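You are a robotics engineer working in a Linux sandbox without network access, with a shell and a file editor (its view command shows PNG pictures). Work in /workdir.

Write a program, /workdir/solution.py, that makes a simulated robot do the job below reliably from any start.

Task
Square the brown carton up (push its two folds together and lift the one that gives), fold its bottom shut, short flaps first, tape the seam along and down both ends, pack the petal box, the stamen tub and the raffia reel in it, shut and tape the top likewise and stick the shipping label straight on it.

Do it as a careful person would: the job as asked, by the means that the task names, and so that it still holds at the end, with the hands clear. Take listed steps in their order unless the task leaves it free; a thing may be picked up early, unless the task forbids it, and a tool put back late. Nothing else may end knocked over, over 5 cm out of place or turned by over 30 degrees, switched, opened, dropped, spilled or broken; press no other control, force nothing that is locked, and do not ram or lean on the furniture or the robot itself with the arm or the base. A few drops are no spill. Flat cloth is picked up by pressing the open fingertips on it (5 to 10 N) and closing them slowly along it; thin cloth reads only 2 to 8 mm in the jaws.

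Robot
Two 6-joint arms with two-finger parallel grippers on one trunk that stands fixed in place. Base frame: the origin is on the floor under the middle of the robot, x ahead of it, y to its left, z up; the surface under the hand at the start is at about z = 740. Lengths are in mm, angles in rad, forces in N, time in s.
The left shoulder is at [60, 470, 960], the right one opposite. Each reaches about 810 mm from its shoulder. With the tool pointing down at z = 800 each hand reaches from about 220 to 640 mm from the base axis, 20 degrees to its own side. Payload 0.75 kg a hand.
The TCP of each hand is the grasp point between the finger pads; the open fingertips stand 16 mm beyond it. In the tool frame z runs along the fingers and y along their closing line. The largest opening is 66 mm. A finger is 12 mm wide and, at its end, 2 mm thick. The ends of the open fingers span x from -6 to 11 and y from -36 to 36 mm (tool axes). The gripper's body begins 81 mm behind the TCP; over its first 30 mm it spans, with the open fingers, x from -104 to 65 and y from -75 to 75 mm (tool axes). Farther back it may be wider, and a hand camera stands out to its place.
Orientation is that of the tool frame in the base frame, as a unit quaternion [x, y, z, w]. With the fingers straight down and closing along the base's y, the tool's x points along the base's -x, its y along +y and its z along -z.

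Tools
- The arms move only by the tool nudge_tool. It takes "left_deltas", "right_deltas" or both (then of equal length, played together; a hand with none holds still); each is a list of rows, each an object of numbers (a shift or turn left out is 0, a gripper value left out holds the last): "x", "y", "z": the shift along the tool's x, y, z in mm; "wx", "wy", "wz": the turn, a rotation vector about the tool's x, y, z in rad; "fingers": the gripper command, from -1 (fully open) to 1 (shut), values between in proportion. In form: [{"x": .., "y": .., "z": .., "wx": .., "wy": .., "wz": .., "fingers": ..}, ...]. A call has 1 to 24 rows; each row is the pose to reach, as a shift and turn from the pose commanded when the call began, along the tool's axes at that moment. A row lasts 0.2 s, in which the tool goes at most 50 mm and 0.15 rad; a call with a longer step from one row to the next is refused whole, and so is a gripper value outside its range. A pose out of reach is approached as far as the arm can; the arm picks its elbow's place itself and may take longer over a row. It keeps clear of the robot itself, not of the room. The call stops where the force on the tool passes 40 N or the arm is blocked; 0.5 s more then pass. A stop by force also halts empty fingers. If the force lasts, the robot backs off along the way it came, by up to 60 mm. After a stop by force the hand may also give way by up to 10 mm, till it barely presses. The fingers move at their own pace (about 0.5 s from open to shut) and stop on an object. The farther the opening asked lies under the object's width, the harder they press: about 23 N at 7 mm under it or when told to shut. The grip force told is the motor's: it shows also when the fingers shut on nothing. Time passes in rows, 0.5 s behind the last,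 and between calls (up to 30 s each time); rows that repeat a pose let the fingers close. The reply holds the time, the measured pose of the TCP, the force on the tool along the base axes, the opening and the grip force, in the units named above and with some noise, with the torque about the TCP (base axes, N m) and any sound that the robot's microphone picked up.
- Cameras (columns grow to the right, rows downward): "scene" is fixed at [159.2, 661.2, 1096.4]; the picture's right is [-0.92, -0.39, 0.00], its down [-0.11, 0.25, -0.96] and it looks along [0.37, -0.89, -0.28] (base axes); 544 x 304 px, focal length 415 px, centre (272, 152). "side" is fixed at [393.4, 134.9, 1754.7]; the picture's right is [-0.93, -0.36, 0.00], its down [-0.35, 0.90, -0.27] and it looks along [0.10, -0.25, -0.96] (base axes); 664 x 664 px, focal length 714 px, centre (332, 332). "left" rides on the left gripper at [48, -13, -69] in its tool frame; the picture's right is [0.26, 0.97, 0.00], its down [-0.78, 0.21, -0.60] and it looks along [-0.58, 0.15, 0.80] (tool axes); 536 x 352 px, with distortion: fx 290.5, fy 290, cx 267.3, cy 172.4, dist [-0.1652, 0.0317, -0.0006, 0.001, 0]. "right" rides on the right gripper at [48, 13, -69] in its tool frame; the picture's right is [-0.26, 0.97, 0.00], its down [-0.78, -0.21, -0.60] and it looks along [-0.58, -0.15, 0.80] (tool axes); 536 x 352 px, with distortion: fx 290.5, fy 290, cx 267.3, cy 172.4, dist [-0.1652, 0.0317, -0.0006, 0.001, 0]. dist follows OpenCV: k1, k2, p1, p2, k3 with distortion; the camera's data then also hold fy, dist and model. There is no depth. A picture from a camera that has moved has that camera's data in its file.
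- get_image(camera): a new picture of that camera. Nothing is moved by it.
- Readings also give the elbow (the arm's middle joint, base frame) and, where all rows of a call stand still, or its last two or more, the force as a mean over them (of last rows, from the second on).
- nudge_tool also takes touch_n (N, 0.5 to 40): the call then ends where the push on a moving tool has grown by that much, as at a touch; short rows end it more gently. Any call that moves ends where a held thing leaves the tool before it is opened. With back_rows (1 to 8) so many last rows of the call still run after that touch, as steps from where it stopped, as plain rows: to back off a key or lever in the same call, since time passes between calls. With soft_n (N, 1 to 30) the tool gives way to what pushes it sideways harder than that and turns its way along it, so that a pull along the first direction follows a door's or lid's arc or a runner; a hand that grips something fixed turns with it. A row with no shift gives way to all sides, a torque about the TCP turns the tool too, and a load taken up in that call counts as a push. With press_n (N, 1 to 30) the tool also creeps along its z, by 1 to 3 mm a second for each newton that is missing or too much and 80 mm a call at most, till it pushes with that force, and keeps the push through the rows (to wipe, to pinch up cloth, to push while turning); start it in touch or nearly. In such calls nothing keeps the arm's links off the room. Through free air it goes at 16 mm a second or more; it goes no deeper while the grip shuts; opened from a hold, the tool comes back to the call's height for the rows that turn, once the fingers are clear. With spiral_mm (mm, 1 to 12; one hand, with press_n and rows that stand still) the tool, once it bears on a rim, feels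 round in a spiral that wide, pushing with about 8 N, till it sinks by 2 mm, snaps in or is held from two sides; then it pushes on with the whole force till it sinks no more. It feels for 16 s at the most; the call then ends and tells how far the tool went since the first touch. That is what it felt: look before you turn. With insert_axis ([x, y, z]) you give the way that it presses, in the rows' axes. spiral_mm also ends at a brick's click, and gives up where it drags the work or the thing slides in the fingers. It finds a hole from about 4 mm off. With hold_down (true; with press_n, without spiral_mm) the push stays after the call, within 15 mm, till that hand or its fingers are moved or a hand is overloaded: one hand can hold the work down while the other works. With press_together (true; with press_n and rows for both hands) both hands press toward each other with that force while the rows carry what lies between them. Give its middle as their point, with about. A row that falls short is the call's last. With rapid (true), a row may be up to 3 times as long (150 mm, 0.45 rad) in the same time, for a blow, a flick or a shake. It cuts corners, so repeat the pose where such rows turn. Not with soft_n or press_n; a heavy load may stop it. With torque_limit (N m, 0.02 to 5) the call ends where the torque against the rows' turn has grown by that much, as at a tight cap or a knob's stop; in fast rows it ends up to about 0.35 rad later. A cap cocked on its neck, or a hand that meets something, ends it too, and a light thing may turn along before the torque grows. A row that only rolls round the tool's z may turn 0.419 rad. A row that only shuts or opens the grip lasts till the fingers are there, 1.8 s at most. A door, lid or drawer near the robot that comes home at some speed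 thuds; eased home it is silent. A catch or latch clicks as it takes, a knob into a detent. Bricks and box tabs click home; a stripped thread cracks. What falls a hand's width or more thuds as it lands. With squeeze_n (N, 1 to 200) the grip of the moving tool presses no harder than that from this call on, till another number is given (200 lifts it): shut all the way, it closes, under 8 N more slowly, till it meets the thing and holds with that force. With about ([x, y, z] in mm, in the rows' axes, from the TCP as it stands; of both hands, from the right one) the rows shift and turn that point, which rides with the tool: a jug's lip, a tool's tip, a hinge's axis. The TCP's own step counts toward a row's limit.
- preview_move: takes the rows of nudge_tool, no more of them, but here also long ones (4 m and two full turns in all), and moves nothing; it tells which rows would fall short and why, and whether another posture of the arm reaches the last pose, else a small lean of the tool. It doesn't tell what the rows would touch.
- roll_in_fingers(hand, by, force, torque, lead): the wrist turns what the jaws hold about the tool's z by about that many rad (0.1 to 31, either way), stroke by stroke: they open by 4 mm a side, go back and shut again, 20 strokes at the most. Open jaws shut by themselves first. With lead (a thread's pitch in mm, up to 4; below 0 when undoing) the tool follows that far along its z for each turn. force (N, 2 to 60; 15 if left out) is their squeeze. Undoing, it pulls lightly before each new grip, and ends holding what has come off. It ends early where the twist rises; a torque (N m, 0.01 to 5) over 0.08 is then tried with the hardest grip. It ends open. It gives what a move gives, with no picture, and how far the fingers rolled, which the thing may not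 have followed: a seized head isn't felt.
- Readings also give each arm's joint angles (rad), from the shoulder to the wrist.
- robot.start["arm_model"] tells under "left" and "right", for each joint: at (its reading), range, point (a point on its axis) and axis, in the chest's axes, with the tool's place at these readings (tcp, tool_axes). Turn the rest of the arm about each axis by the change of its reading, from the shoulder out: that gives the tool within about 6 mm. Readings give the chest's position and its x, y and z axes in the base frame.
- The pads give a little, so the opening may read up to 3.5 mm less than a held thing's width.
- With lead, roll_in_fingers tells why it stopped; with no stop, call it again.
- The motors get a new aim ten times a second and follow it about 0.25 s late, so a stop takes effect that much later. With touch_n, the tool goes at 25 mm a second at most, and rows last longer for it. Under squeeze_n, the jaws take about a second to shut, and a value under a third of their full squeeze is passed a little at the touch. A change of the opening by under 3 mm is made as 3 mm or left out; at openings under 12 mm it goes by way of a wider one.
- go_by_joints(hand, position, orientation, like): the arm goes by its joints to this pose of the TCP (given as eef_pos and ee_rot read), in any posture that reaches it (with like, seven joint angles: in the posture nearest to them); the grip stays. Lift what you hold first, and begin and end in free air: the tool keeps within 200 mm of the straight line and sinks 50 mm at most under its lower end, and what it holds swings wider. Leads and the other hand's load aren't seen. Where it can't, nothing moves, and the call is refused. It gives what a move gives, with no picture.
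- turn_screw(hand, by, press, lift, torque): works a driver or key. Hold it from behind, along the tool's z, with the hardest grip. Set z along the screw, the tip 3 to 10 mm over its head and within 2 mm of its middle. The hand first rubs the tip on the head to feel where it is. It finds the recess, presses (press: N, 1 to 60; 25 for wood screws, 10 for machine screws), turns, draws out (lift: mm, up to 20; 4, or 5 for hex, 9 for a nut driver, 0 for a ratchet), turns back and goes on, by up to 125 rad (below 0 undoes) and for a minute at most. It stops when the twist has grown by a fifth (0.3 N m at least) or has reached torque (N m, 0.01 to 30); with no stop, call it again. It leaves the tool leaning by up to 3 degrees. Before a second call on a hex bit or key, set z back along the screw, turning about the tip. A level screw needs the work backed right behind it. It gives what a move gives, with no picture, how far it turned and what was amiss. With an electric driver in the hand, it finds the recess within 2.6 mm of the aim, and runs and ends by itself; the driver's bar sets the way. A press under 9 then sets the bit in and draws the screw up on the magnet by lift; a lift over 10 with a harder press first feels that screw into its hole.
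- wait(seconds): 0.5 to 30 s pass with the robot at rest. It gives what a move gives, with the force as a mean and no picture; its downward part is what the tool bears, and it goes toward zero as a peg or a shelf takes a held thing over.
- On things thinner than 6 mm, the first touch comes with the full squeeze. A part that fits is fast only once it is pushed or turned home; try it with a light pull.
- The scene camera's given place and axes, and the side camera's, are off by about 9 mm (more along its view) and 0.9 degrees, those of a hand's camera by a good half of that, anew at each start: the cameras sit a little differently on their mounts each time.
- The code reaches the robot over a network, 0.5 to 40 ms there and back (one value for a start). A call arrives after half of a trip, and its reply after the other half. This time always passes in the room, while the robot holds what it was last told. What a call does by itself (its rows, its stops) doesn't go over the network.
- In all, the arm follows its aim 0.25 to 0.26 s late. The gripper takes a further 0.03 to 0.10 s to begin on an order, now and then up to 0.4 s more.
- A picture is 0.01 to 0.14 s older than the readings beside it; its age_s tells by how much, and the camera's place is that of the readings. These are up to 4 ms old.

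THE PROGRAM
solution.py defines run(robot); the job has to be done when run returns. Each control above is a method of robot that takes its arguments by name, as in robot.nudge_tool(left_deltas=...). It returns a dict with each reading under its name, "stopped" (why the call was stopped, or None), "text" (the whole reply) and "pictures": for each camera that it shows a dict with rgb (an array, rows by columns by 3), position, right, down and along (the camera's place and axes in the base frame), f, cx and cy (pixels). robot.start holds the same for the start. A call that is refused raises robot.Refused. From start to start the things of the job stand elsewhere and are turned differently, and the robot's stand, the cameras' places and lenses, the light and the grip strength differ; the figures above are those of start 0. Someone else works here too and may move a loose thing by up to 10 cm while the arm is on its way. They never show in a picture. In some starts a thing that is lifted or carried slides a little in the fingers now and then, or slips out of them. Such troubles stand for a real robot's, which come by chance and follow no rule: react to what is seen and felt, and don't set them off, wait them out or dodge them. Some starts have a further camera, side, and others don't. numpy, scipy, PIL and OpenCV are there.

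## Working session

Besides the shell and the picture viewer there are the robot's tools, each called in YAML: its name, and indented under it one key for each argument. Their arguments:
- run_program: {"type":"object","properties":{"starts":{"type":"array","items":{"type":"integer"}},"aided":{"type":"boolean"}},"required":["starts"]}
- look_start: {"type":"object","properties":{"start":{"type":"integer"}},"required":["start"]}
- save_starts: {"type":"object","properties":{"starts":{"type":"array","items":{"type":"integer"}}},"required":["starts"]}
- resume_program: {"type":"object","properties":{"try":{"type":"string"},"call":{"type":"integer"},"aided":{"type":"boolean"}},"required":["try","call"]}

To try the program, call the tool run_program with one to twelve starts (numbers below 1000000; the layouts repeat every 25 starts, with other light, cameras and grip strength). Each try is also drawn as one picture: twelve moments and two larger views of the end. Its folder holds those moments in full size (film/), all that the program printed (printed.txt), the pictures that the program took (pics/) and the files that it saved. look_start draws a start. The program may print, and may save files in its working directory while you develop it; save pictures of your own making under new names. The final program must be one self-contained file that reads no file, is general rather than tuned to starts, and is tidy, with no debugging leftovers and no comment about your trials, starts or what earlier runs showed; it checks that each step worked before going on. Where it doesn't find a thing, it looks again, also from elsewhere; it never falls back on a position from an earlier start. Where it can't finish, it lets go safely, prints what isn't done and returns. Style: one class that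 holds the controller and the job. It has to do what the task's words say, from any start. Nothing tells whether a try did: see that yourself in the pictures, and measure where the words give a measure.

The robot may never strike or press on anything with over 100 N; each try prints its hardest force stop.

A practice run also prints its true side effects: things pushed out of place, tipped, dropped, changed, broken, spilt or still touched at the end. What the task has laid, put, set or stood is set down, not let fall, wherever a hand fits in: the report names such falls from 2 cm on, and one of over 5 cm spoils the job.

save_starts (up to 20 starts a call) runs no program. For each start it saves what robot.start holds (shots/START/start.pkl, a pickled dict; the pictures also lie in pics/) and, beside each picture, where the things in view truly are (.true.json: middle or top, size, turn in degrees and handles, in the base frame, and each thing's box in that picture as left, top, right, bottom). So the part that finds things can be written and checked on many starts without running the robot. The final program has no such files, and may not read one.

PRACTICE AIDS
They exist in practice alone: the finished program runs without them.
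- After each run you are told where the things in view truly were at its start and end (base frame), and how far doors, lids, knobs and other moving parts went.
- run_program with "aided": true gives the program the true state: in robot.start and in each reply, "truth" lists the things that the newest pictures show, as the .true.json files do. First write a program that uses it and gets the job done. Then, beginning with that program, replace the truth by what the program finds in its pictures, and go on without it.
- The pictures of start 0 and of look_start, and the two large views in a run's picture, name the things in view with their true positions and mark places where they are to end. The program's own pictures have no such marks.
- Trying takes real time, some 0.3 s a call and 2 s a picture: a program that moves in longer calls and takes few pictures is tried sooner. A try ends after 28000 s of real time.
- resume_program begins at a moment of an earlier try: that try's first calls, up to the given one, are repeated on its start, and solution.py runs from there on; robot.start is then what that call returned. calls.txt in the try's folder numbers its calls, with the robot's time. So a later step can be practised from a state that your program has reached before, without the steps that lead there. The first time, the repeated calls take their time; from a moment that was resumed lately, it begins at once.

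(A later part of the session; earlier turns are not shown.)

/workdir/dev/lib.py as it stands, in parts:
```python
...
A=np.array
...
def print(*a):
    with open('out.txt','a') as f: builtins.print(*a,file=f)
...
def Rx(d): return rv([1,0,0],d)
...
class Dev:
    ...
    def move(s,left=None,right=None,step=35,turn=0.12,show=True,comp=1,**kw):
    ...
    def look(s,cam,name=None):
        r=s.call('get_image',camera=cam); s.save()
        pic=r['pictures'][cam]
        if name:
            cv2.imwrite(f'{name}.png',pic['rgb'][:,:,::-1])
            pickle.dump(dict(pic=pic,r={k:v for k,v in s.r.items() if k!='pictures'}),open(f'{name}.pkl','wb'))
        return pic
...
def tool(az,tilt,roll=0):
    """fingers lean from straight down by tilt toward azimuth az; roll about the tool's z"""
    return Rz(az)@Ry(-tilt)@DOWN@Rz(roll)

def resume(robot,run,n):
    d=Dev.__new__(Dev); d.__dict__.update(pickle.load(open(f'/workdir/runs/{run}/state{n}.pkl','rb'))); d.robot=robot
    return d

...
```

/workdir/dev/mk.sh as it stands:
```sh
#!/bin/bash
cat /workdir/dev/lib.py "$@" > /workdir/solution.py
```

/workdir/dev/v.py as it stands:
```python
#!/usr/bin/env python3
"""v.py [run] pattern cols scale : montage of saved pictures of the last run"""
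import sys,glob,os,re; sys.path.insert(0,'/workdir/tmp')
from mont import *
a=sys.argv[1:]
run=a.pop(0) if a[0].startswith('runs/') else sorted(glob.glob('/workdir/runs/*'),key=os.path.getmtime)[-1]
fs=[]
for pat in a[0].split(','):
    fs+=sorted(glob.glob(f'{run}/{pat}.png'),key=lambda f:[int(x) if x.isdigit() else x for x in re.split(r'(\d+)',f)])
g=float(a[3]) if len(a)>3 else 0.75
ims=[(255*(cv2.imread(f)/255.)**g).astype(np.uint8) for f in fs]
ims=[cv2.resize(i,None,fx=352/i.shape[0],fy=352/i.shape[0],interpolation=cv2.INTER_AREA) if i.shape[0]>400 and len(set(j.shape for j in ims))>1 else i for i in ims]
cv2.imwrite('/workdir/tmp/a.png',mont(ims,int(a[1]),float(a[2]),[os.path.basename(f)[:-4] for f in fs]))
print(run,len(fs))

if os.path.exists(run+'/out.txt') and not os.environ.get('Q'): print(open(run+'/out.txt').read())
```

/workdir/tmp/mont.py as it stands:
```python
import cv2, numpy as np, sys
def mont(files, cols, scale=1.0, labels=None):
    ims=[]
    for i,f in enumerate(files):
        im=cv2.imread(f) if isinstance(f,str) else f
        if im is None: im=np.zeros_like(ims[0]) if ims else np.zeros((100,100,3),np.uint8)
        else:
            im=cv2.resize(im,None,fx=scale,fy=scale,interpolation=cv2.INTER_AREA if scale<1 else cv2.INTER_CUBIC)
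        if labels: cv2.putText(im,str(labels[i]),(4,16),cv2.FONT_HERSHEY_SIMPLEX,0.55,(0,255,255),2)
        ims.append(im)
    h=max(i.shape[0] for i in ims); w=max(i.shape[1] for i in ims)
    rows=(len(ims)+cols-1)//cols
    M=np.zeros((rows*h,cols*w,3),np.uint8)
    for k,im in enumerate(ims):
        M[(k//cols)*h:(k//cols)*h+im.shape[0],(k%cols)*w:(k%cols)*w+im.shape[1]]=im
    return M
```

View /workdir/tmp/a.png

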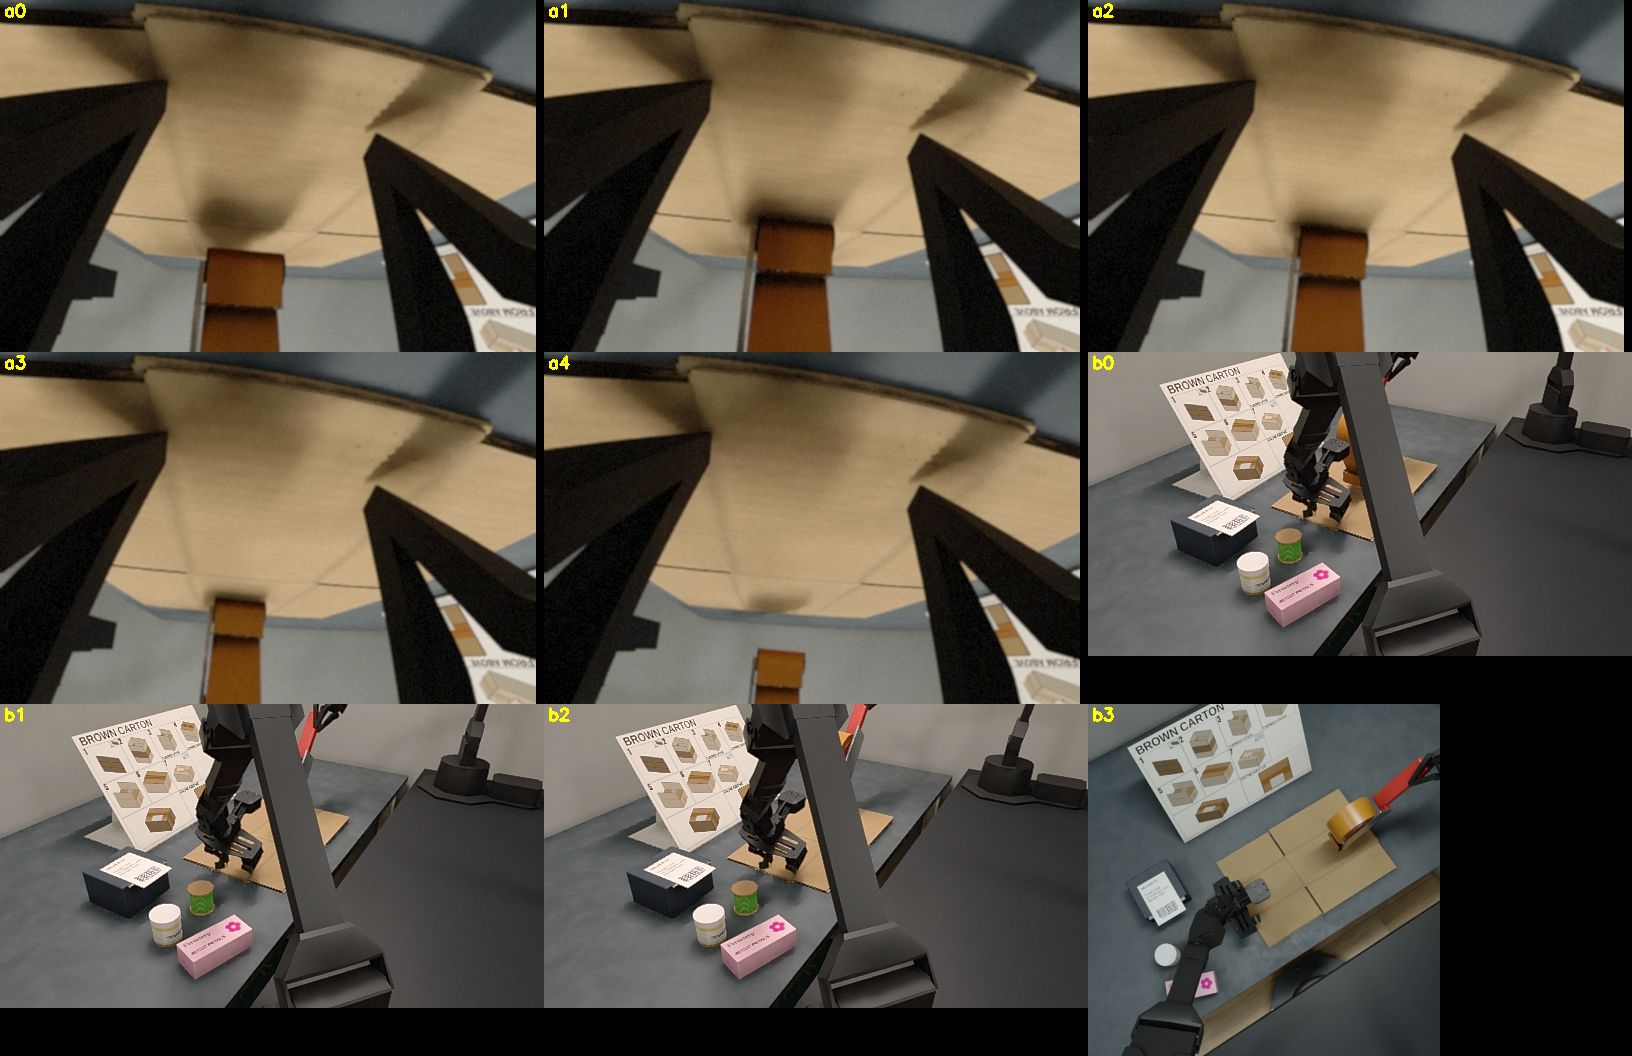

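```bash
cd /workdir; cat > dev/e6.py <<'E'
def run(robot):
    d=resume(robot,'013_start22',23)
    p,R=d.aim['right']
    rol=R.T@(A([406,-183,782.])-p)
    def G(y,z,lean):
        R=Rx(lean)@tool(0,13); return (A([435,y,z])-R@rol,R)
    RL=tool(-90,30)
    def T():
        t=d.truth['red tape gun']; print('   gun',t['centre'],t['yaw'],t.get('tilt'),t.get('foot_top_z'),t['handles'], [k for k in d.truth if 'tape' in k])
    d.move(left=[([435,100,850],RL,-1),([435,85,775],RL),([435,85,762],RL)],step=25)
    d.move(right=G(-40,790,35),step=20)
    d.move(right=G(-40,750,35),step=5); d.look('left','a0'); T()
    d.move(right=G(-40,742,35),step=5); d.look('left','a1'); T()
    d.move(right=G(-70,742,35),step=8); d.look('left','a2'); T()
    d.move(right=G(-150,742,35),step=8); d.look('left','a3'); d.look('scene','b1'); T()
    d.move(right=G(-190,810,35),step=8); d.look('left','a4'); d.look('scene','b2'); d.look('side','b3'); T()
E
dev/mk.sh dev/e6.py
```

```text
(no output)
```

resume_program:
  try: "013_start22"
  call: 23
  aided: true

```text
start 22: the program ran to its end; ended at 38 s after 15 calls; force stops 0; side effects: carton left is still touched; tape gun is still touched; picture: runs/015_start22/film.png
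truly, at the start (base frame, mm): brown carton middle [435.0, -15.0, 742.0], turned -90.0 degrees; petal box middle [327.0, 303.0, 760.0], turned -109.0 degrees; brown carton inside top [390.0, -15.0, 828.0], turned -90.0 degrees; stamen tub middle [425.0, 315.0, 769.0], turned -90.0 degrees; raffia reel middle [425.0, 215.0, 765.0], turned -90.0 degrees; shipping label middle [549.0, 255.0, 815.0], turned -90.0 degrees; label feeder middle [575.0, 255.0, 777.0], turned -90.0 degrees; brown carton back bottom flap middle [341.0, -185.0, 752.0], turned to 0.0 degrees (shut 90.0, open 0.0); brown carton front bottom flap middle [341.0, -15.0, 742.0], turned to 0.0 degrees (shut 90.0, open 0.0); brown carton left bottom flap middle [345.0, 20.0, 749.0], turned to 0.0 degrees (shut 90.0, open 0.0); brown carton back wall middle [435.0, -185.0, 752.0], turned to 178.0 degrees (shut 90.0, open 0.0); brown carton left wall middle [435.0, 20.0, 749.0], turned to 2.0 degrees (shut 90.0, open 0.0); brown carton back top flap middle [529.0, -185.0, 752.0], turned to 0.0 degrees (shut 90.0, open 0.0); brown carton front top flap middle [529.0, -15.0, 742.0], turned to 0.0 degrees (shut 90.0, open 0.0); brown carton left top flap middle [525.0, 20.0, 749.0], turned to 0.0 degrees (shut 90.0, open 0.0); red tape gun middle [460.0, -419.0, 769.0], turned 0.0 degrees
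truly, at the end (base frame, mm): brown carton middle [442.0, -26.0, 742.0], turned -90.0 degrees; petal box middle [327.0, 303.0, 760.0], turned -109.0 degrees; brown carton inside top [397.0, -26.0, 828.0], turned -90.0 degrees; stamen tub middle [425.0, 315.0, 769.0], turned -90.0 degrees; raffia reel middle [425.0, 215.0, 765.0], turned -90.0 degrees; shipping label middle [549.0, 255.0, 815.0], turned -90.0 degrees; brown carton left wall middle [442.0, 9.0, 748.0], turned to 2.0 degrees (shut 90.0, open 0.0); brown carton left bottom flap middle [352.0, 9.0, 748.0], turned to 0.0 degrees (shut 90.0, open 0.0); brown carton left top flap middle [532.0, 9.0, 749.0], turned to 0.0 degrees (shut 90.0, open 0.0); brown carton front bottom flap middle [348.0, -26.0, 742.0], turned to 0.2 degrees (shut 90.0, open 0.0); brown carton front top flap middle [536.0, -26.0, 742.0], turned to 0.0 degrees (shut 90.0, open 0.0); red tape gun middle [434.0, -241.0, 964.0], turned 88.0 degrees; label feeder middle [575.0, 255.0, 777.0], turned -90.0 degrees; brown carton back wall middle [442.0, -196.0, 752.0], turned to 178.0 degrees (shut 90.0, open 0.0); brown carton back bottom flap middle [348.0, -196.0, 752.0], turned to 0.0 degrees (shut 90.0, open 0.0); brown carton back top flap middle [536.0, -196.0, 752.0], turned to 0.0 degrees (shut 90.0, open 0.0)
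truly, parts that move: brown carton back bottom flap turns from 90 (shut) to 0 (open) degrees: 0 at the start, 0 to 0 on the way, 0 at the end; brown carton front bottom flap turns from 90 (shut) to 0 (open) degrees: 0 at the start, 0 to 0.2 on the way, 0.2 at the end; brown carton left bottom flap turns from 90 (shut) to 0 (open) degrees: 0 at the start, 0 to 0 on the way, 0 at the end; brown carton back wall turns from 90 (shut) to 0 (open) degrees: 178 at the start, 178 to 178 on the way, 178 at the end; brown carton left wall turns from 90 (shut) to 0 (open) degrees: 2 at the start, 2 to 2 on the way, 2 at the end; brown carton back top flap turns from 90 (shut) to 0 (open) degrees: 0 at the start, 0 to 0 on the way, 0 at the end; brown carton front top flap turns from 90 (shut) to 0 (open) degrees: 0 at the start, 0 to 0 on the way, 0 at the end; brown carton left top flap turns from 90 (shut) to 0 (open) degrees: 0 at the start, 0 to 0 on the way, 0 at the end
```

```bash
cd /workdir; python3 dev/v.py 'a?,b?' 3 1
```

```text
/workdir/runs/015_start22 8
[24] l p=437,82,773 e=2,-2,11 F=-10,12,24
[25] r p=416,-177,1020 e=0,-3,-19 F=6,4,-3 w=21.6 g=27
[26] r p=415,-176,992 e=0,-2,-7 F=1,0,6 w=21.9 g=27
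   gun [436.0, -93.0, 908.0] 87.0 89 [747.0, 1069.0] [[433.0, -162.0, 972.0]] ['red tape gun']
[28] r p=416,-176,982 e=0,-2,-9 F=0,-1,5 w=22.2 g=27
   gun [436.0, -89.0, 904.0] 87.0 89 [746.0, 1062.0] [[433.0, -162.0, 964.0]] ['red tape gun']
[30] r p=414,-204,982 e=-2,0,-8 F=6,4,-1 w=22.2 g=27
   gun [435.0, -117.0, 905.0] 87.0 89 [748.0, 1062.0] [[431.0, -191.0, 965.0]] ['red tape gun']
[32] r p=414,-284,984 e=-1,0,-7 F=6,2,0 w=21.9 g=27
   gun [437.0, -196.0, 907.0] 86.0 89 [748.0, 1065.0] [[432.0, -269.0, 968.0]] ['red tape gun']
[35] r p=415,-327,1045 e=0,-3,-14 F=1,0,-8 w=21.6 g=27
   gun [434.0, -241.0, 964.0] 88.0 89 [802.0, 1125.0] [[433.0, -310.0, 1029.0]] ['red tape gun']
```

View /workdir/tmp/a.png

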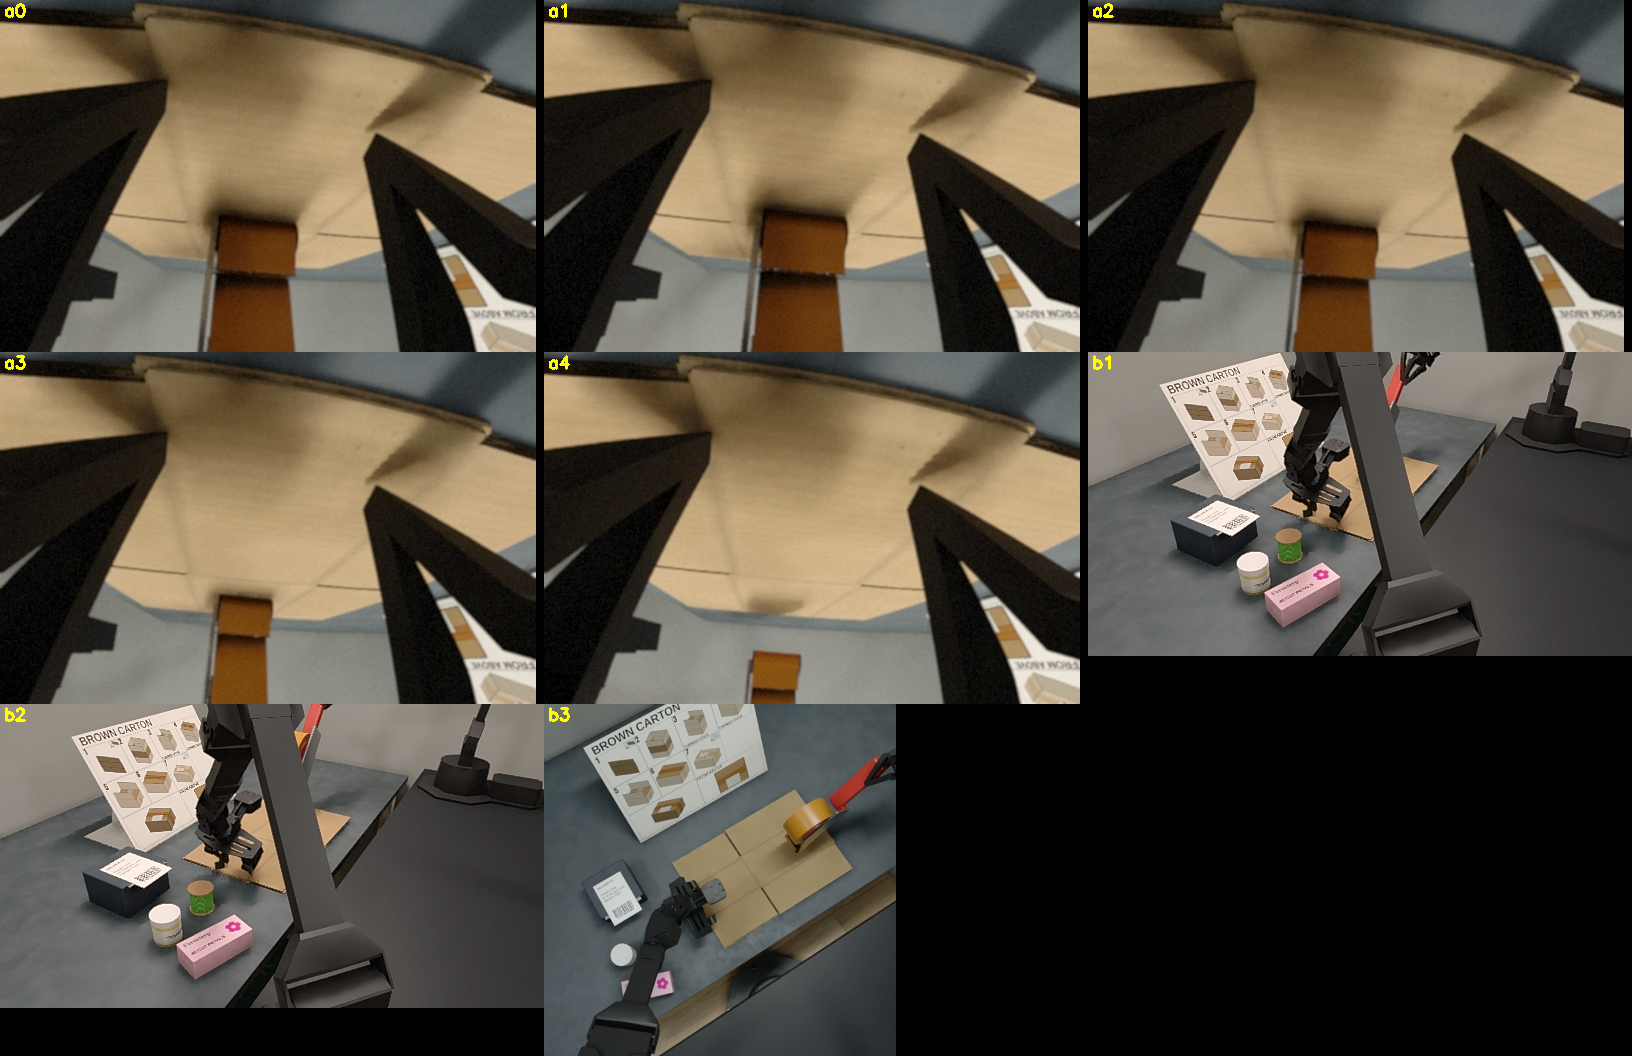

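```bash
cd /workdir; cat > dev/e6.py <<'E'
def run(robot):
    d=resume(robot,'013_start22',23)
    p,R=d.aim['right']
    rol=R.T@(A([406,-183,782.])-p)
    def G(y,z,lean):
        R=Rx(lean)@tool(0,13); return (A([435,y,z])-R@rol,R)
    RL=tool(-90,30)
    def T():
        t=d.truth['red tape gun']; print('   gun',t['centre'],t['yaw'],t.get('tilt'),t.get('foot_top_z'),t['handles'], [k for k in d.truth if 'tape' in k])
    d.move(left=[([435,100,850],RL,-1),([435,85,775],RL),([435,85,765],RL)],step=25)
    k=0
    for lean,y0,z in ((65,-60,735),(45,-60,725),(20,-90,735),(5,-120,735)):
        d.move(right=G(y0,800,lean),step=20,turn=0.08)
        d.move(right=G(y0,z,lean),step=5); d.look('left',f'a{k}'); T(); k+=1
        d.move(right=G(y0-70,z,lean),step=8); d.look('left',f'a{k}'); T(); k+=1
        d.move(right=G(y0-70,800,lean),step=8); d.look('left',f'a{k}'); k+=1
E
dev/mk.sh dev/e6.py
```

```text
(no output)
```

resume_program:
  try: "013_start22"
  call: 23
  aided: true

```text
start 22: the program ran to its end; ended at 69 s after 29 calls; force stops 0; side effects: carton left is still touched; tape gun is still touched; picture: runs/016_start22/film.png
truly, at the start (base frame, mm): brown carton middle [435.0, -15.0, 742.0], turned -90.0 degrees; petal box middle [327.0, 303.0, 760.0], turned -109.0 degrees; brown carton inside top [390.0, -15.0, 828.0], turned -90.0 degrees; stamen tub middle [425.0, 315.0, 769.0], turned -90.0 degrees; raffia reel middle [425.0, 215.0, 765.0], turned -90.0 degrees; shipping label middle [549.0, 255.0, 815.0], turned -90.0 degrees; label feeder middle [575.0, 255.0, 777.0], turned -90.0 degrees; brown carton back bottom flap middle [341.0, -185.0, 752.0], turned to 0.0 degrees (shut 90.0, open 0.0); brown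 carton front bottom flap middle [341.0, -15.0, 742.0], turned to 0.0 degrees (shut 90.0, open 0.0); brown carton left bottom flap middle [345.0, 20.0, 749.0], turned to 0.0 degrees (shut 90.0, open 0.0); brown carton back wall middle [435.0, -185.0, 752.0], turned to 178.0 degrees (shut 90.0, open 0.0); brown carton left wall middle [435.0, 20.0, 749.0], turned to 2.0 degrees (shut 90.0, open 0.0); brown carton back top flap middle [529.0, -185.0, 752.0], turned to 0.0 degrees (shut 90.0, open 0.0); brown carton front top flap middle [529.0, -15.0, 742.0], turned to 0.0 degrees (shut 90.0, open 0.0); brown carton left top flap middle [525.0, 20.0, 749.0], turned to 0.0 degrees (shut 90.0, open 0.0); red tape gun middle [460.0, -419.0, 769.0], turned 0.0 degrees
truly, at the end (base frame, mm): brown carton middle [442.0, -26.0, 742.0], turned -90.0 degrees; petal box middle [327.0, 303.0, 760.0], turned -109.0 degrees; brown carton inside top [398.0, -26.0, 828.0], turned -90.0 degrees; stamen tub middle [425.0, 315.0, 769.0], turned -90.0 degrees; raffia reel middle [425.0, 215.0, 765.0], turned -90.0 degrees; shipping label middle [549.0, 255.0, 815.0], turned -90.0 degrees; brown carton left wall middle [442.0, 9.0, 748.0], turned to 2.0 degrees (shut 90.0, open 0.0); brown carton left bottom flap middle [352.0, 9.0, 748.0], turned to 0.0 degrees (shut 90.0, open 0.0); brown carton left top flap middle [532.0, 9.0, 749.0], turned to 0.0 degrees (shut 90.0, open 0.0); brown carton front bottom flap middle [348.0, -26.0, 742.0], turned to 0.2 degrees (shut 90.0, open 0.0); brown carton front top flap middle [536.0, -26.0, 742.0], turned to 0.0 degrees (shut 90.0, open 0.0); red tape gun middle [422.0, -155.0, 950.0], turned 113.0 degrees; label feeder middle [575.0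, 255.0, 777.0], turned -90.0 degrees; brown carton back wall middle [442.0, -196.0, 752.0], turned to 178.0 degrees (shut 90.0, open 0.0); brown carton back bottom flap middle [348.0, -196.0, 752.0], turned to 0.0 degrees (shut 90.0, open 0.0); brown carton back top flap middle [536.0, -196.0, 752.0], turned to 0.0 degrees (shut 90.0, open 0.0)
truly, parts that move: brown carton back bottom flap turns from 90 (shut) to 0 (open) degrees: 0 at the start, 0 to 0 on the way, 0 at the end; brown carton front bottom flap turns from 90 (shut) to 0 (open) degrees: 0 at the start, 0 to 0.2 on the way, 0.2 at the end; brown carton left bottom flap turns from 90 (shut) to 0 (open) degrees: 0 at the start, 0 to 0 on the way, 0 at the end; brown carton back wall turns from 90 (shut) to 0 (open) degrees: 178 at the start, 178 to 178 on the way, 178 at the end; brown carton left wall turns from 90 (shut) to 0 (open) degrees: 2 at the start, 2 to 2 on the way, 2 at the end; brown carton back top flap turns from 90 (shut) to 0 (open) degrees: 0 at the start, 0 to 0 on the way, 0 at the end; brown carton front top flap turns from 90 (shut) to 0 (open) degrees: 0 at the start, 0 to 0 on the way, 0 at the end; brown carton left top flap turns from 90 (shut) to 0 (open) degrees: 0 at the start, 0 to 0 on the way, 0 at the end
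```

```bash
cd /workdir; python3 dev/v.py 'a*' 3 0.9
```

```text
/workdir/runs/016_start22 12
[24] l p=436,83,773 e=1,-2,8 F=-7,11,21
[25] r p=411,-302,935 e=-4,-2,-13 F=1,1,-1 w=21.6 g=28
[26] r p=412,-302,876 e=-3,-1,-7 F=0,0,2 w=22.2 g=27
   gun [449.0, -192.0, 860.0] 84.0 89 [750.0, 970.0] [[441.0, -285.0, 874.0]] ['red tape gun']
[28] r p=413,-371,876 e=-3,0,-7 F=-4,2,1 w=22.2 g=27
   gun [450.0, -260.0, 860.0] 84.0 88 [749.0, 972.0] [[441.0, -354.0, 875.0]] ['red tape gun']
[30] r p=413,-372,936 e=-2,-2,-13 F=0,1,-9 w=21.6 g=27
[32] r p=414,-238,1006 e=-2,-3,-16 F=1,0,-8 w=22.8 g=27
[33] r p=412,-234,940 e=-3,1,-7 F=1,-1,5 w=22.8 g=27
   gun [437.0, -132.0, 888.0] 87.0 89 [747.0, 1029.0] [[434.0, -218.0, 929.0]] ['red tape gun']
[35] r p=413,-306,940 e=-2,-1,-7 F=6,2,-2 w=22.8 g=27
   gun [440.0, -203.0, 890.0] 87.0 89 [748.0, 1031.0] [[435.0, -289.0, 931.0]] ['red tape gun']
[37] r p=415,-309,1007 e=-1,-4,-15 F=2,0,-8 w=21.6 g=27
[39] r p=416,-156,1058 e=0,-1,-17 F=-6,-6,-7 w=21.6 g=27
[40] r p=415,-151,1010 e=0,4,0 F=3,1,15 w=22.8 g=27
   gun [429.0, -82.0, 913.0] 89.0 89 [748.0, 1078.0] [[429.0, -142.0, 986.0]] ['red tape gun']
[42] r p=414,-223,1009 e=-1,2,-1 F=5,5,6 w=23.1 g=27
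   gun [429.0, -152.0, 913.0] 89.0 89 [748.0, 1078.0] [[428.0, -213.0, 986.0]] ['red tape gun']
[44] r p=417,-228,1060 e=1,-3,-15 F=0,0,-8 w=21.6 g=27
[46] r p=415,-110,1064 e=-1,2,-18 F=-7,-8,-8 w=21.6 g=27
[47] r p=412,-110,1032 e=-3,2,15 F=3,5,19 w=21.9 g=27
   gun [423.0, -86.0, 910.0] 97.0 90 [752.0, 1068.0] [[425.0, -110.0, 1002.0]] ['red tape gun']
[49] r p=414,-179,1032 e=-1,3,14 F=3,6,17 w=21.6 g=27
   gun [426.0, -147.0, 912.0] 88.0 90 [751.0, 1073.0] [[426.0, -177.0, 1002.0]] ['red tape gun']
[51] r p=416,-183,1071 e=1,-1,-12 F=-6,-6,-9 w=21.6 g=28
```

View /workdir/tmp/a.png

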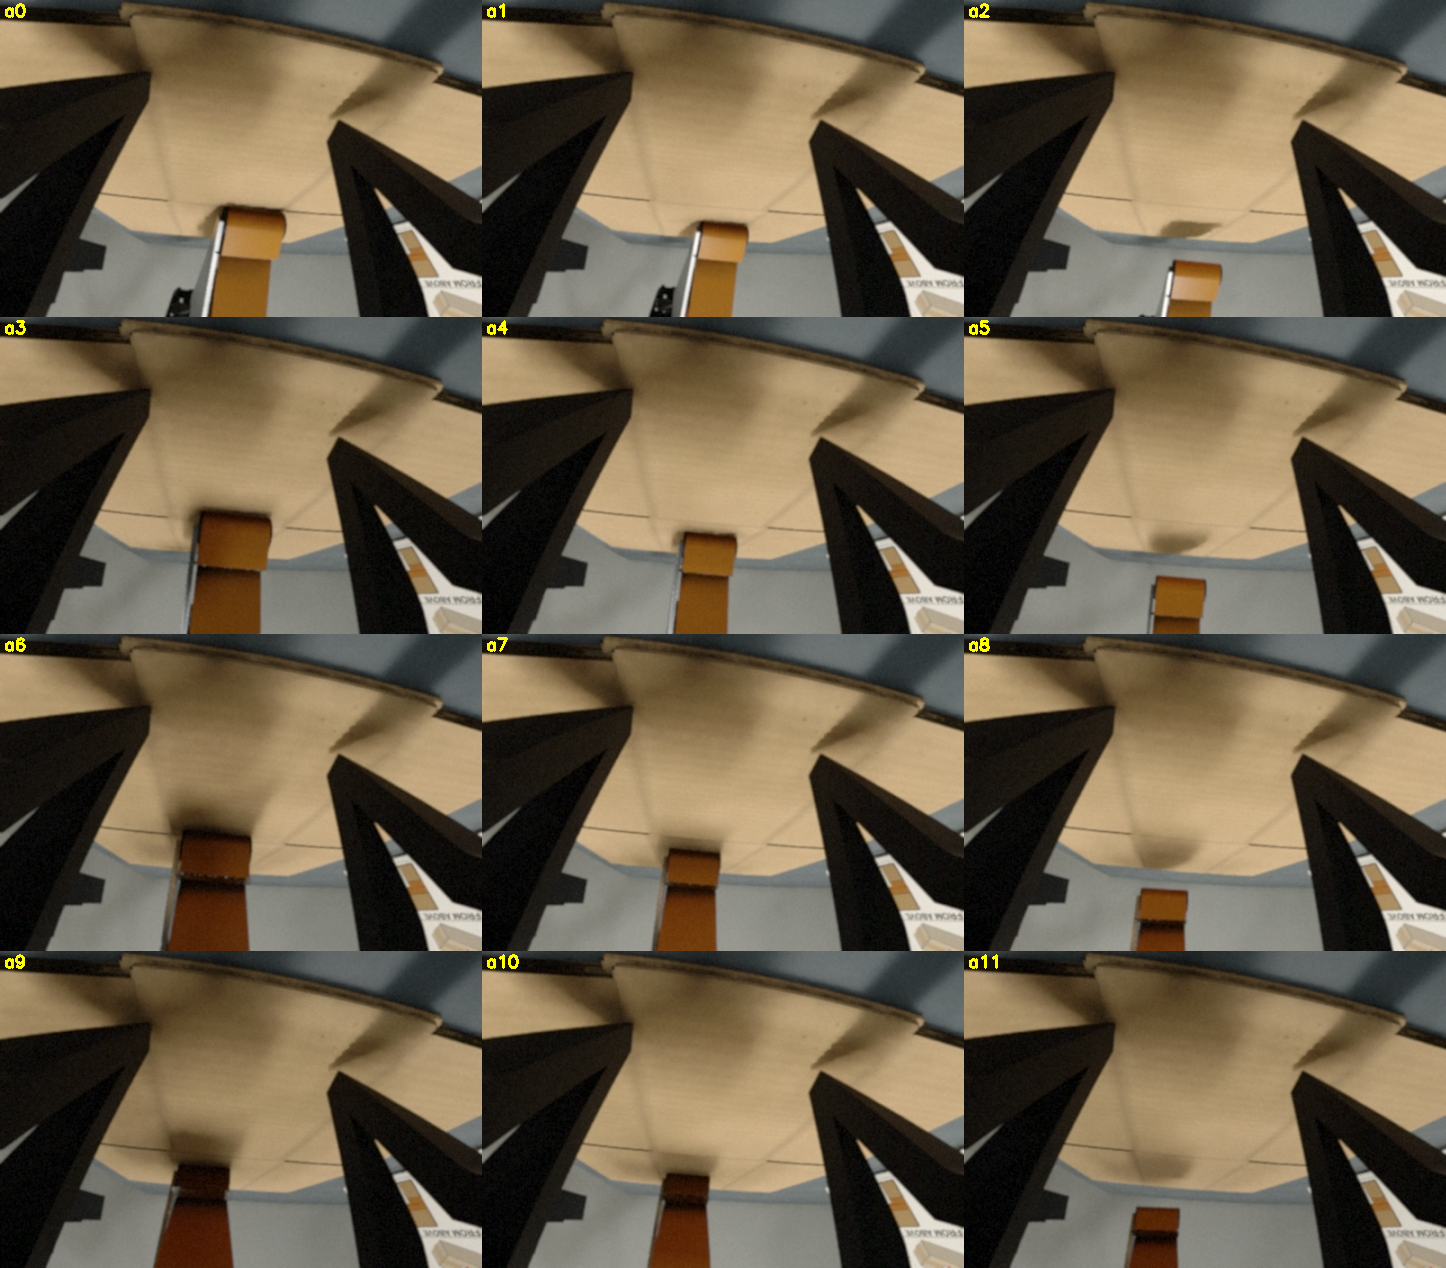

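```bash
cd /workdir; cat > dev/e6.py <<'E'
def run(robot):
    d=resume(robot,'013_start22',23)
    p,R=d.aim['right']
    rol=R.T@(A([406,-183,782.])-p)
    def G(y,z,lean):
        R=Rx(lean)@tool(0,13); return (A([435,y,z])-R@rol,R)
    RL=tool(-90,30)
    def T():
        t=d.truth['red tape gun']; print('   gun',t['centre'],t['yaw'],t.get('tilt'),t.get('foot_top_z'),t['handles'], [k for k in d.truth if 'tape' in k])
    d.move(left=[([435,100,850],RL,-1),([435,85,775],RL),([435,85,765],RL)],step=25)
    d.move(right=G(-230,820,0),step=20,turn=0.08)
    d.move(right=G(-230,820,-20),step=20,turn=0.08)
    d.move(right=G(-230,750,-20),step=5); d.look('left','a0'); T()
    d.move(right=G(-260,745,0),step=5,turn=0.04); d.look('left','a1'); T()
    d.move(right=G(-290,745,20),step=5,turn=0.04); d.look('left','a2'); T()
    d.move(right=G(-200,745,20),step=8); d.look('left','a3'); T()
    d.move(right=G(-200,810,20),step=8); d.look('left','a4'); d.look('side','a5'); T()
E
dev/mk.sh dev/e6.py
```

```text
(no output)
```

resume_program:
  try: "013_start22"
  call: 23
  aided: true

```text
start 22: the program crashed; ended at 28 s after 2 calls; force stops 0; side effects: carton left is still touched; tape gun is still touched; picture: runs/017_start22/film.png
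truly, at the start (base frame, mm): brown carton middle [435.0, -15.0, 742.0], turned -90.0 degrees; petal box middle [327.0, 303.0, 760.0], turned -109.0 degrees; brown carton inside top [390.0, -15.0, 828.0], turned -90.0 degrees; stamen tub middle [425.0, 315.0, 769.0], turned -90.0 degrees; raffia reel middle [425.0, 215.0, 765.0], turned -90.0 degrees; shipping label middle [549.0, 255.0, 815.0], turned -90.0 degrees; label feeder middle [575.0, 255.0, 777.0], turned -90.0 degrees; brown carton back bottom flap middle [341.0, -185.0, 752.0], turned to 0.0 degrees (shut 90.0, open 0.0); brown carton front bottom flap middle [341.0, -15.0, 742.0], turned to 0.0 degrees (shut 90.0, open 0.0); brown carton left bottom flap middle [345.0, 20.0, 749.0], turned to 0.0 degrees (shut 90.0, open 0.0); brown carton back wall middle [435.0, -185.0, 752.0], turned to 178.0 degrees (shut 90.0, open 0.0); brown carton left wall middle [435.0, 20.0, 749.0], turned to 2.0 degrees (shut 90.0, open 0.0); brown carton back top flap middle [529.0, -185.0, 752.0], turned to 0.0 degrees (shut 90.0, open 0.0); brown carton front top flap middle [529.0, -15.0, 742.0], turned to 0.0 degrees (shut 90.0, open 0.0); brown carton left top flap middle [525.0, 20.0, 749.0], turned to 0.0 degrees (shut 90.0, open 0.0); red tape gun middle [460.0, -419.0, 769.0], turned 0.0 degrees
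truly, at the end (base frame, mm): brown carton middle [441.0, -23.0, 742.0], turned -90.0 degrees; petal box middle [327.0, 303.0, 760.0], turned -109.0 degrees; brown carton inside top [396.0, -23.0, 828.0], turned -90.0 degrees; stamen tub middle [425.0, 315.0, 769.0], turned -90.0 degrees; raffia reel middle [425.0, 215.0, 765.0], turned -90.0 degrees; shipping label middle [549.0, 255.0, 815.0], turned -90.0 degrees; brown carton left wall middle [440.0, 12.0, 748.0], turned to 2.0 degrees (shut 90.0, open 0.0); brown carton left bottom flap middle [350.0, 12.0, 748.0], turned to 0.0 degrees (shut 90.0, open 0.0); brown carton left top flap middle [530.0, 13.0, 749.0], turned to 0.0 degrees (shut 90.0, open 0.0); brown carton front bottom flap middle [347.0, -23.0, 742.0], turned to 0.1 degrees (shut 90.0, open 0.0); brown carton front top flap middle [534.0, -23.0, 742.0], turned to 0.0 degrees (shut 90.0, open 0.0); red tape gun middle [426.0, -179.0, 958.0], turned -144.0 degrees; label feeder middle [575.0, 255.0, 777.0], turned -90.0 degrees; brown carton back wall middle [441.0, -193.0, 752.0], turned to 178.0 degrees (shut 90.0, open 0.0); brown carton back bottom flap middle [347.0, -193.0, 752.0], turned to 0.0 degrees (shut 90.0, open 0.0); brown carton back top flap middle [535.0, -192.0, 752.0], turned to 0.0 degrees (shut 90.0, open 0.0)
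truly, parts that move: brown carton back bottom flap turns from 90 (shut) to 0 (open) degrees: 0 at the start, 0 to 0 on the way, 0 at the end; brown carton front bottom flap turns from 90 (shut) to 0 (open) degrees: 0 at the start, 0 to 0.1 on the way, 0.1 at the end; brown carton left bottom flap turns from 90 (shut) to 0 (open) degrees: 0 at the start, 0 to 0 on the way, 0 at the end; brown carton back wall turns from 90 (shut) to 0 (open) degrees: 178 at the start, 178 to 178 on the way, 178 at the end; brown carton left wall turns from 90 (shut) to 0 (open) degrees: 2 at the start, 2 to 2 on the way, 2 at the end; brown carton back top flap turns from 90 (shut) to 0 (open) degrees: 0 at the start, 0 to 0 on the way, 0 at the end; brown carton front top flap turns from 90 (shut) to 0 (open) degrees: 0 at the start, 0 to 0 on the way, 0 at the end; brown carton left top flap turns from 90 (shut) to 0 (open) degrees: 0 at the start, 0 to 0 on the way, 0 at the end
Traceback (most recent call last):
  File "solution.py", line 177, in run
    d.move(right=G(-230,820,-20),step=20,turn=0.08)
    ~~~~~~^^^^^^^^^^^^^^^^^^^^^^^^^^^^^^^^^^^^^^^^^
  File "solution.py", line 76, in move
    assert q is not None and (q>LO).all() and (q<HI).all(),('reach',h,aim[0],q)
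           ^^^^^^^^^^^^^^^^^^^^^^^^^^^^^^^^^^^^^^^^^^^^^^^
AssertionError: ('reach', 'right', array([ 415.3, -103. , 1072.6]), None)
```

```bash
cd /workdir; python3 dev/v.py 'a*' 3 0.9
```

```text
Traceback (most recent call last):
  File "/workdir/dev/v.py", line 13, in <module>
    cv2.imwrite('/workdir/tmp/a.png',mont(ims,int(a[1]),float(a[2]),[os.path.basename(f)[:-4] for f in fs]))
                                     ~~~~^^^^^^^^^^^^^^^^^^^^^^^^^^^^^^^^^^^^^^^^^^^^^^^^^^^^^^^^^^^^^^^^^^
  File "/workdir/tmp/mont.py", line 11, in mont
    h=max(i.shape[0] for i in ims); w=max(i.shape[1] for i in ims)
ValueError: max() iterable argument is empty
```

View /workdir/tmp/a.png

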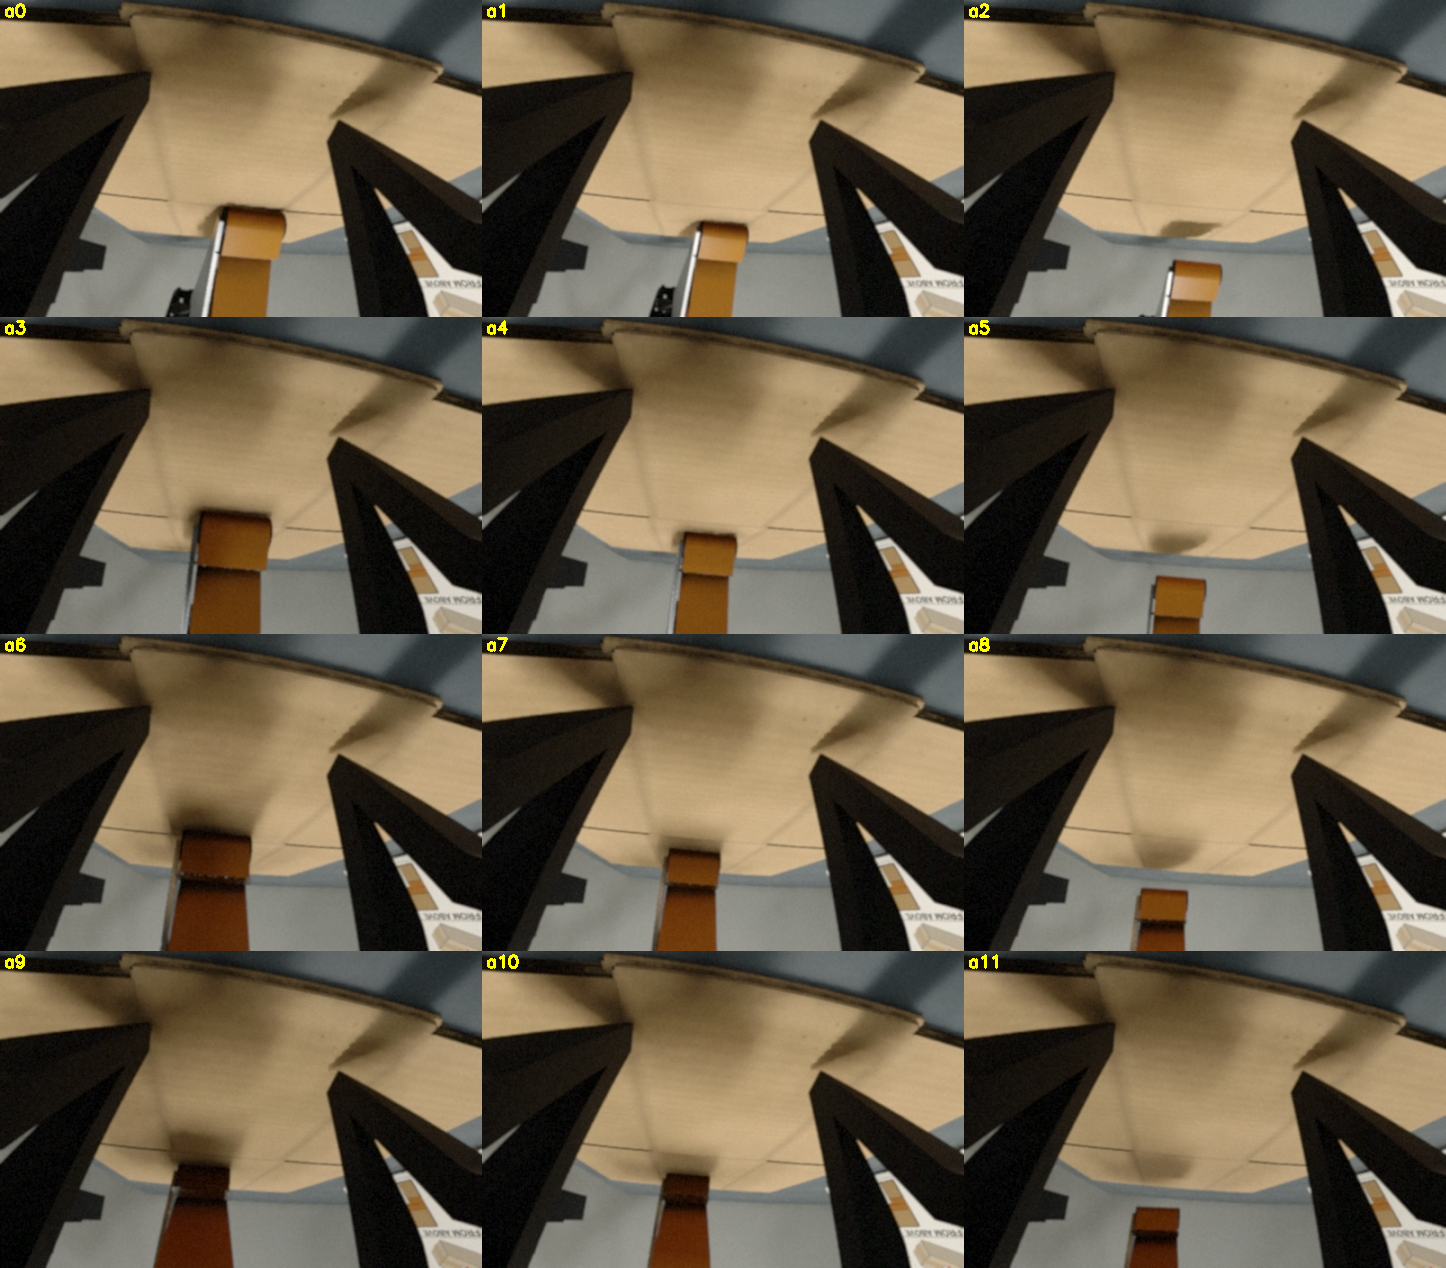

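```bash
cd /workdir; cat dev/e2.py; echo ------; cat dev/e3.py; cat runs/008_start9/solution.py | sed -n '/^def run/,$p'; cat runs/008_start9/out.txt 2>/dev/null | head -50
```

```text
def run(robot):
    d=Dev(robot)
    tip=A([-6,0,16.])
    k=0
    for tl,tr,zl,zr,g in [(0,0,-1,0,-1),(15,-12,-1,-1,-1),(20,35,-1,4,1),(0,0,0,0,1),(-10,-10,0,0,-1)]:
        t=d.truth['brown carton']; c=A([*t['centre'][:2],740.]); th=t['yaw']+90; C=Rz(th)
        W=lambda x,y,z: c+C@A([x,y,z])
        RL=tool(th-90,tl); RR=tool(th+90,tr)
        L=lambda y,z:(W(-5,y,z)-RL@tip,RL,g); Rr=lambda y,z:(W(0,y,z)-RR@tip,RR,g)
        print('---',tl,tr,g)
        d.move(left=[L(132,50),L(130,15),L(128,zl)],right=[Rr(-310,50),Rr(-305,15),Rr(-300,zr-2)],step=25)
        d.move(left=L(80,zl-2),right=Rr(-258,zr-2),step=4)
        d.look('right',f'a{k}'); d.look('left',f'c{k}')
        print(d.truth['brown carton left wall']['now'])
        d.move(right=Rr(-256,zr+35),step=5)
        d.look('scene',f'b{k}'); d.angles(); k+=1
        if d.truth['brown carton left wall']['now']>5: break
        d.move(right=Rr(-258,zr),step=10,show=False)
        d.move(left=[L(135,5),L(135,50)],right=[Rr(-310,5),Rr(-310,50)],show=False)
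        d.look('scene')
------
def run(robot):
    d=resume(robot,'009_start9',50)
    d.look('scene')
    tip=A([-6,0,16.])
    t=d.truth['brown carton']; c=A([*t['centre'][:2],740.]); th=t['yaw']+90; C=Rz(th)
    W=lambda x,y,z: c+C@A([x,y,z])
    RR=d.cmd['right'][1]
    Rr=lambda y,z:(W(0,y,z)-RR@tip,RR)
    arc=lambda a,r=155:Rr(-120-r*np.cos(np.radians(a))-3*np.sin(np.radians(a)),r*np.sin(np.radians(a)))
    k=0
    d.move(right=[arc(50),arc(40),arc(30),arc(20)],step=10)
    d.look('scene','b0'); d.angles()
    # left hand onto the front bottom flap
    RL=tool(th-25,48)
    L=lambda x,y,z:(W(x,y,z)-RL@A([0,0,16]),RL)
    d.move(left=[(d.cmd['left'][0]+[0,20,120],None),L(-180,90,110),L(-160,70,25)])
    d.look('scene','b1'); d.angles()
    d.move(left=[L(-122,60,15),L(-122,60,-10)],step=10)
    d.look('left','b2'); d.angles()
    for i,seq in enumerate(([30,40,50,60,70,80,90,100,110,120],[130],[140],[150],[140,130,120,110],[100],[90],[80],[70],[55])):
        d.move(right=[arc(a,155) for a in seq],step=15)
        d.look('scene',f'c{i}'); d.angles()
def run(robot):
    print(list(robot.start))
    d=resume(robot,'007_start9',23)
    d.look('scene')
    tip=A([-6,0,16.])
    t=d.truth['brown carton']; c=A([*t['centre'][:2],740.]); th=t['yaw']+90; C=Rz(th)
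    W=lambda x,y,z: c+C@A([x,y,z])
    RL=d.cmd['left'][1]; RR=d.cmd['right'][1]
    print(C.T@(d.pose('left')[0]+RL@tip-c),C.T@(d.pose('right')[0]+RR@tip-c))
    L=lambda y,z:(W(0,y,z)-RL@tip,RL); Rr=lambda y,z:(W(0,y,z)-RR@tip,RR)
    for i,a in enumerate([20,35,55,75,90,105]):
        a=np.radians(a)
        d.move(right=Rr(-112-160*np.cos(a),160*np.sin(a)+5),left=L(110,-1),step=10)
        d.look('scene',f'b{i+1}'); d.angles()
    d.move(right=Rr(-220,150),step=10)
    d.look('scene','b8'); d.angles()
    robot.wait(seconds=10)
    d.look('side','b9'); d.angles()
['stopped', 'text', 'time_s', 'left_eef_pos', 'left_ee_rot', 'left_wrist_force', 'left_ft_torque', 'left_gripper_width', 'left_gripper_force', 'left_joint angles', 'left_elbow', 'right_eef_pos', 'right_ee_rot', 'right_wrist_force', 'right_ft_torque', 'right_gripper_width', 'right_gripper_force', 'right_joint angles', 'right_elbow', "right joints allow a turn about the tool's z of", 'chest position', 'chest axes', 'stops so far', 'truth', 'pictures', 'arm_model']
[  2.  110.8   3.9] [ -11.5 -273.    25.7]
[25] l p=494,116,757 e=3,6,5 F=-8,9,2 w=0.0 g=19
[25] r p=401,-283,798 e=-6,-5,-12 F=-3,-5,-6 w=0.0 g=19
    wall 11 bot FBLR 0 0 0 0 top 0 0 0 ? ('469,-4,747', -101.0, 2)
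[27] l p=496,118,757 e=5,8,5 F=-7,8,2 w=0.0 g=18
[27] r p=407,-268,834 e=-4,-9,-13 F=-2,-6,-4 w=0.0 g=18
    wall 27 bot FBLR 0 0 0 0 top 0 0 0 ? ('470,-3,745', -101.0, 1)
[29] l p=496,118,757 e=6,8,5 F=-6,10,3 w=0.0 g=18
[29] r p=419,-231,877 e=0,-10,-8 F=-2,-7,0 w=0.0 g=19
    wall 51 bot FBLR 0 0 0 0 top 0 0 0 -0 ('470,-3,742', -101.0, 0)
[31] l p=498,121,757 e=8,11,5 F=-3,13,2 w=0.0 g=18
[31] r p=432,-186,910 e=3,-14,1 F=-8,-15,0 w=0.0 g=19
    wall 68 bot FBLR 0 0 0 0 top 0 0 0 -0 ('474,-4,745', -100.0, 1)
[33] l p=510,134,759 e=19,24,7 F=-4,26,11 w=0.0 g=19
[33] r p=458,-172,911 e=20,-41,-3 F=-11,-34,1 w=0.0 g=19
    wall 75 bot FBLR 0 0 0 0 top 0 0 0 -0 ('482,-5,742', -99.0, 0)
STOPPED stopped in row 4 (right hand): the force on the tool passed its limit at 40 N (the readings are from after the
[35] l p=515,141,762 e=0,0,0 F=-2,1,0 w=0.0 g=18
[35] r p=475,-167,911 e=0,0,0 F=6,3,0
    wall 47 bot FBLR 0 0 0 0 top 1 0 0 -0 ('490,18,742', -98.0, 0)
[37] r p=415,-236,896 e=-1,1,-4 F=7,3,-1
    wall 17 bot FBLR 0 0 0 0 top 1 0 0 -0 ('490,18,742', -98.0, 0)
    wall 17 bot FBLR 0 0 0 0 top 1 0 0 -0 ('490,18,742', -98.0, 0)
```

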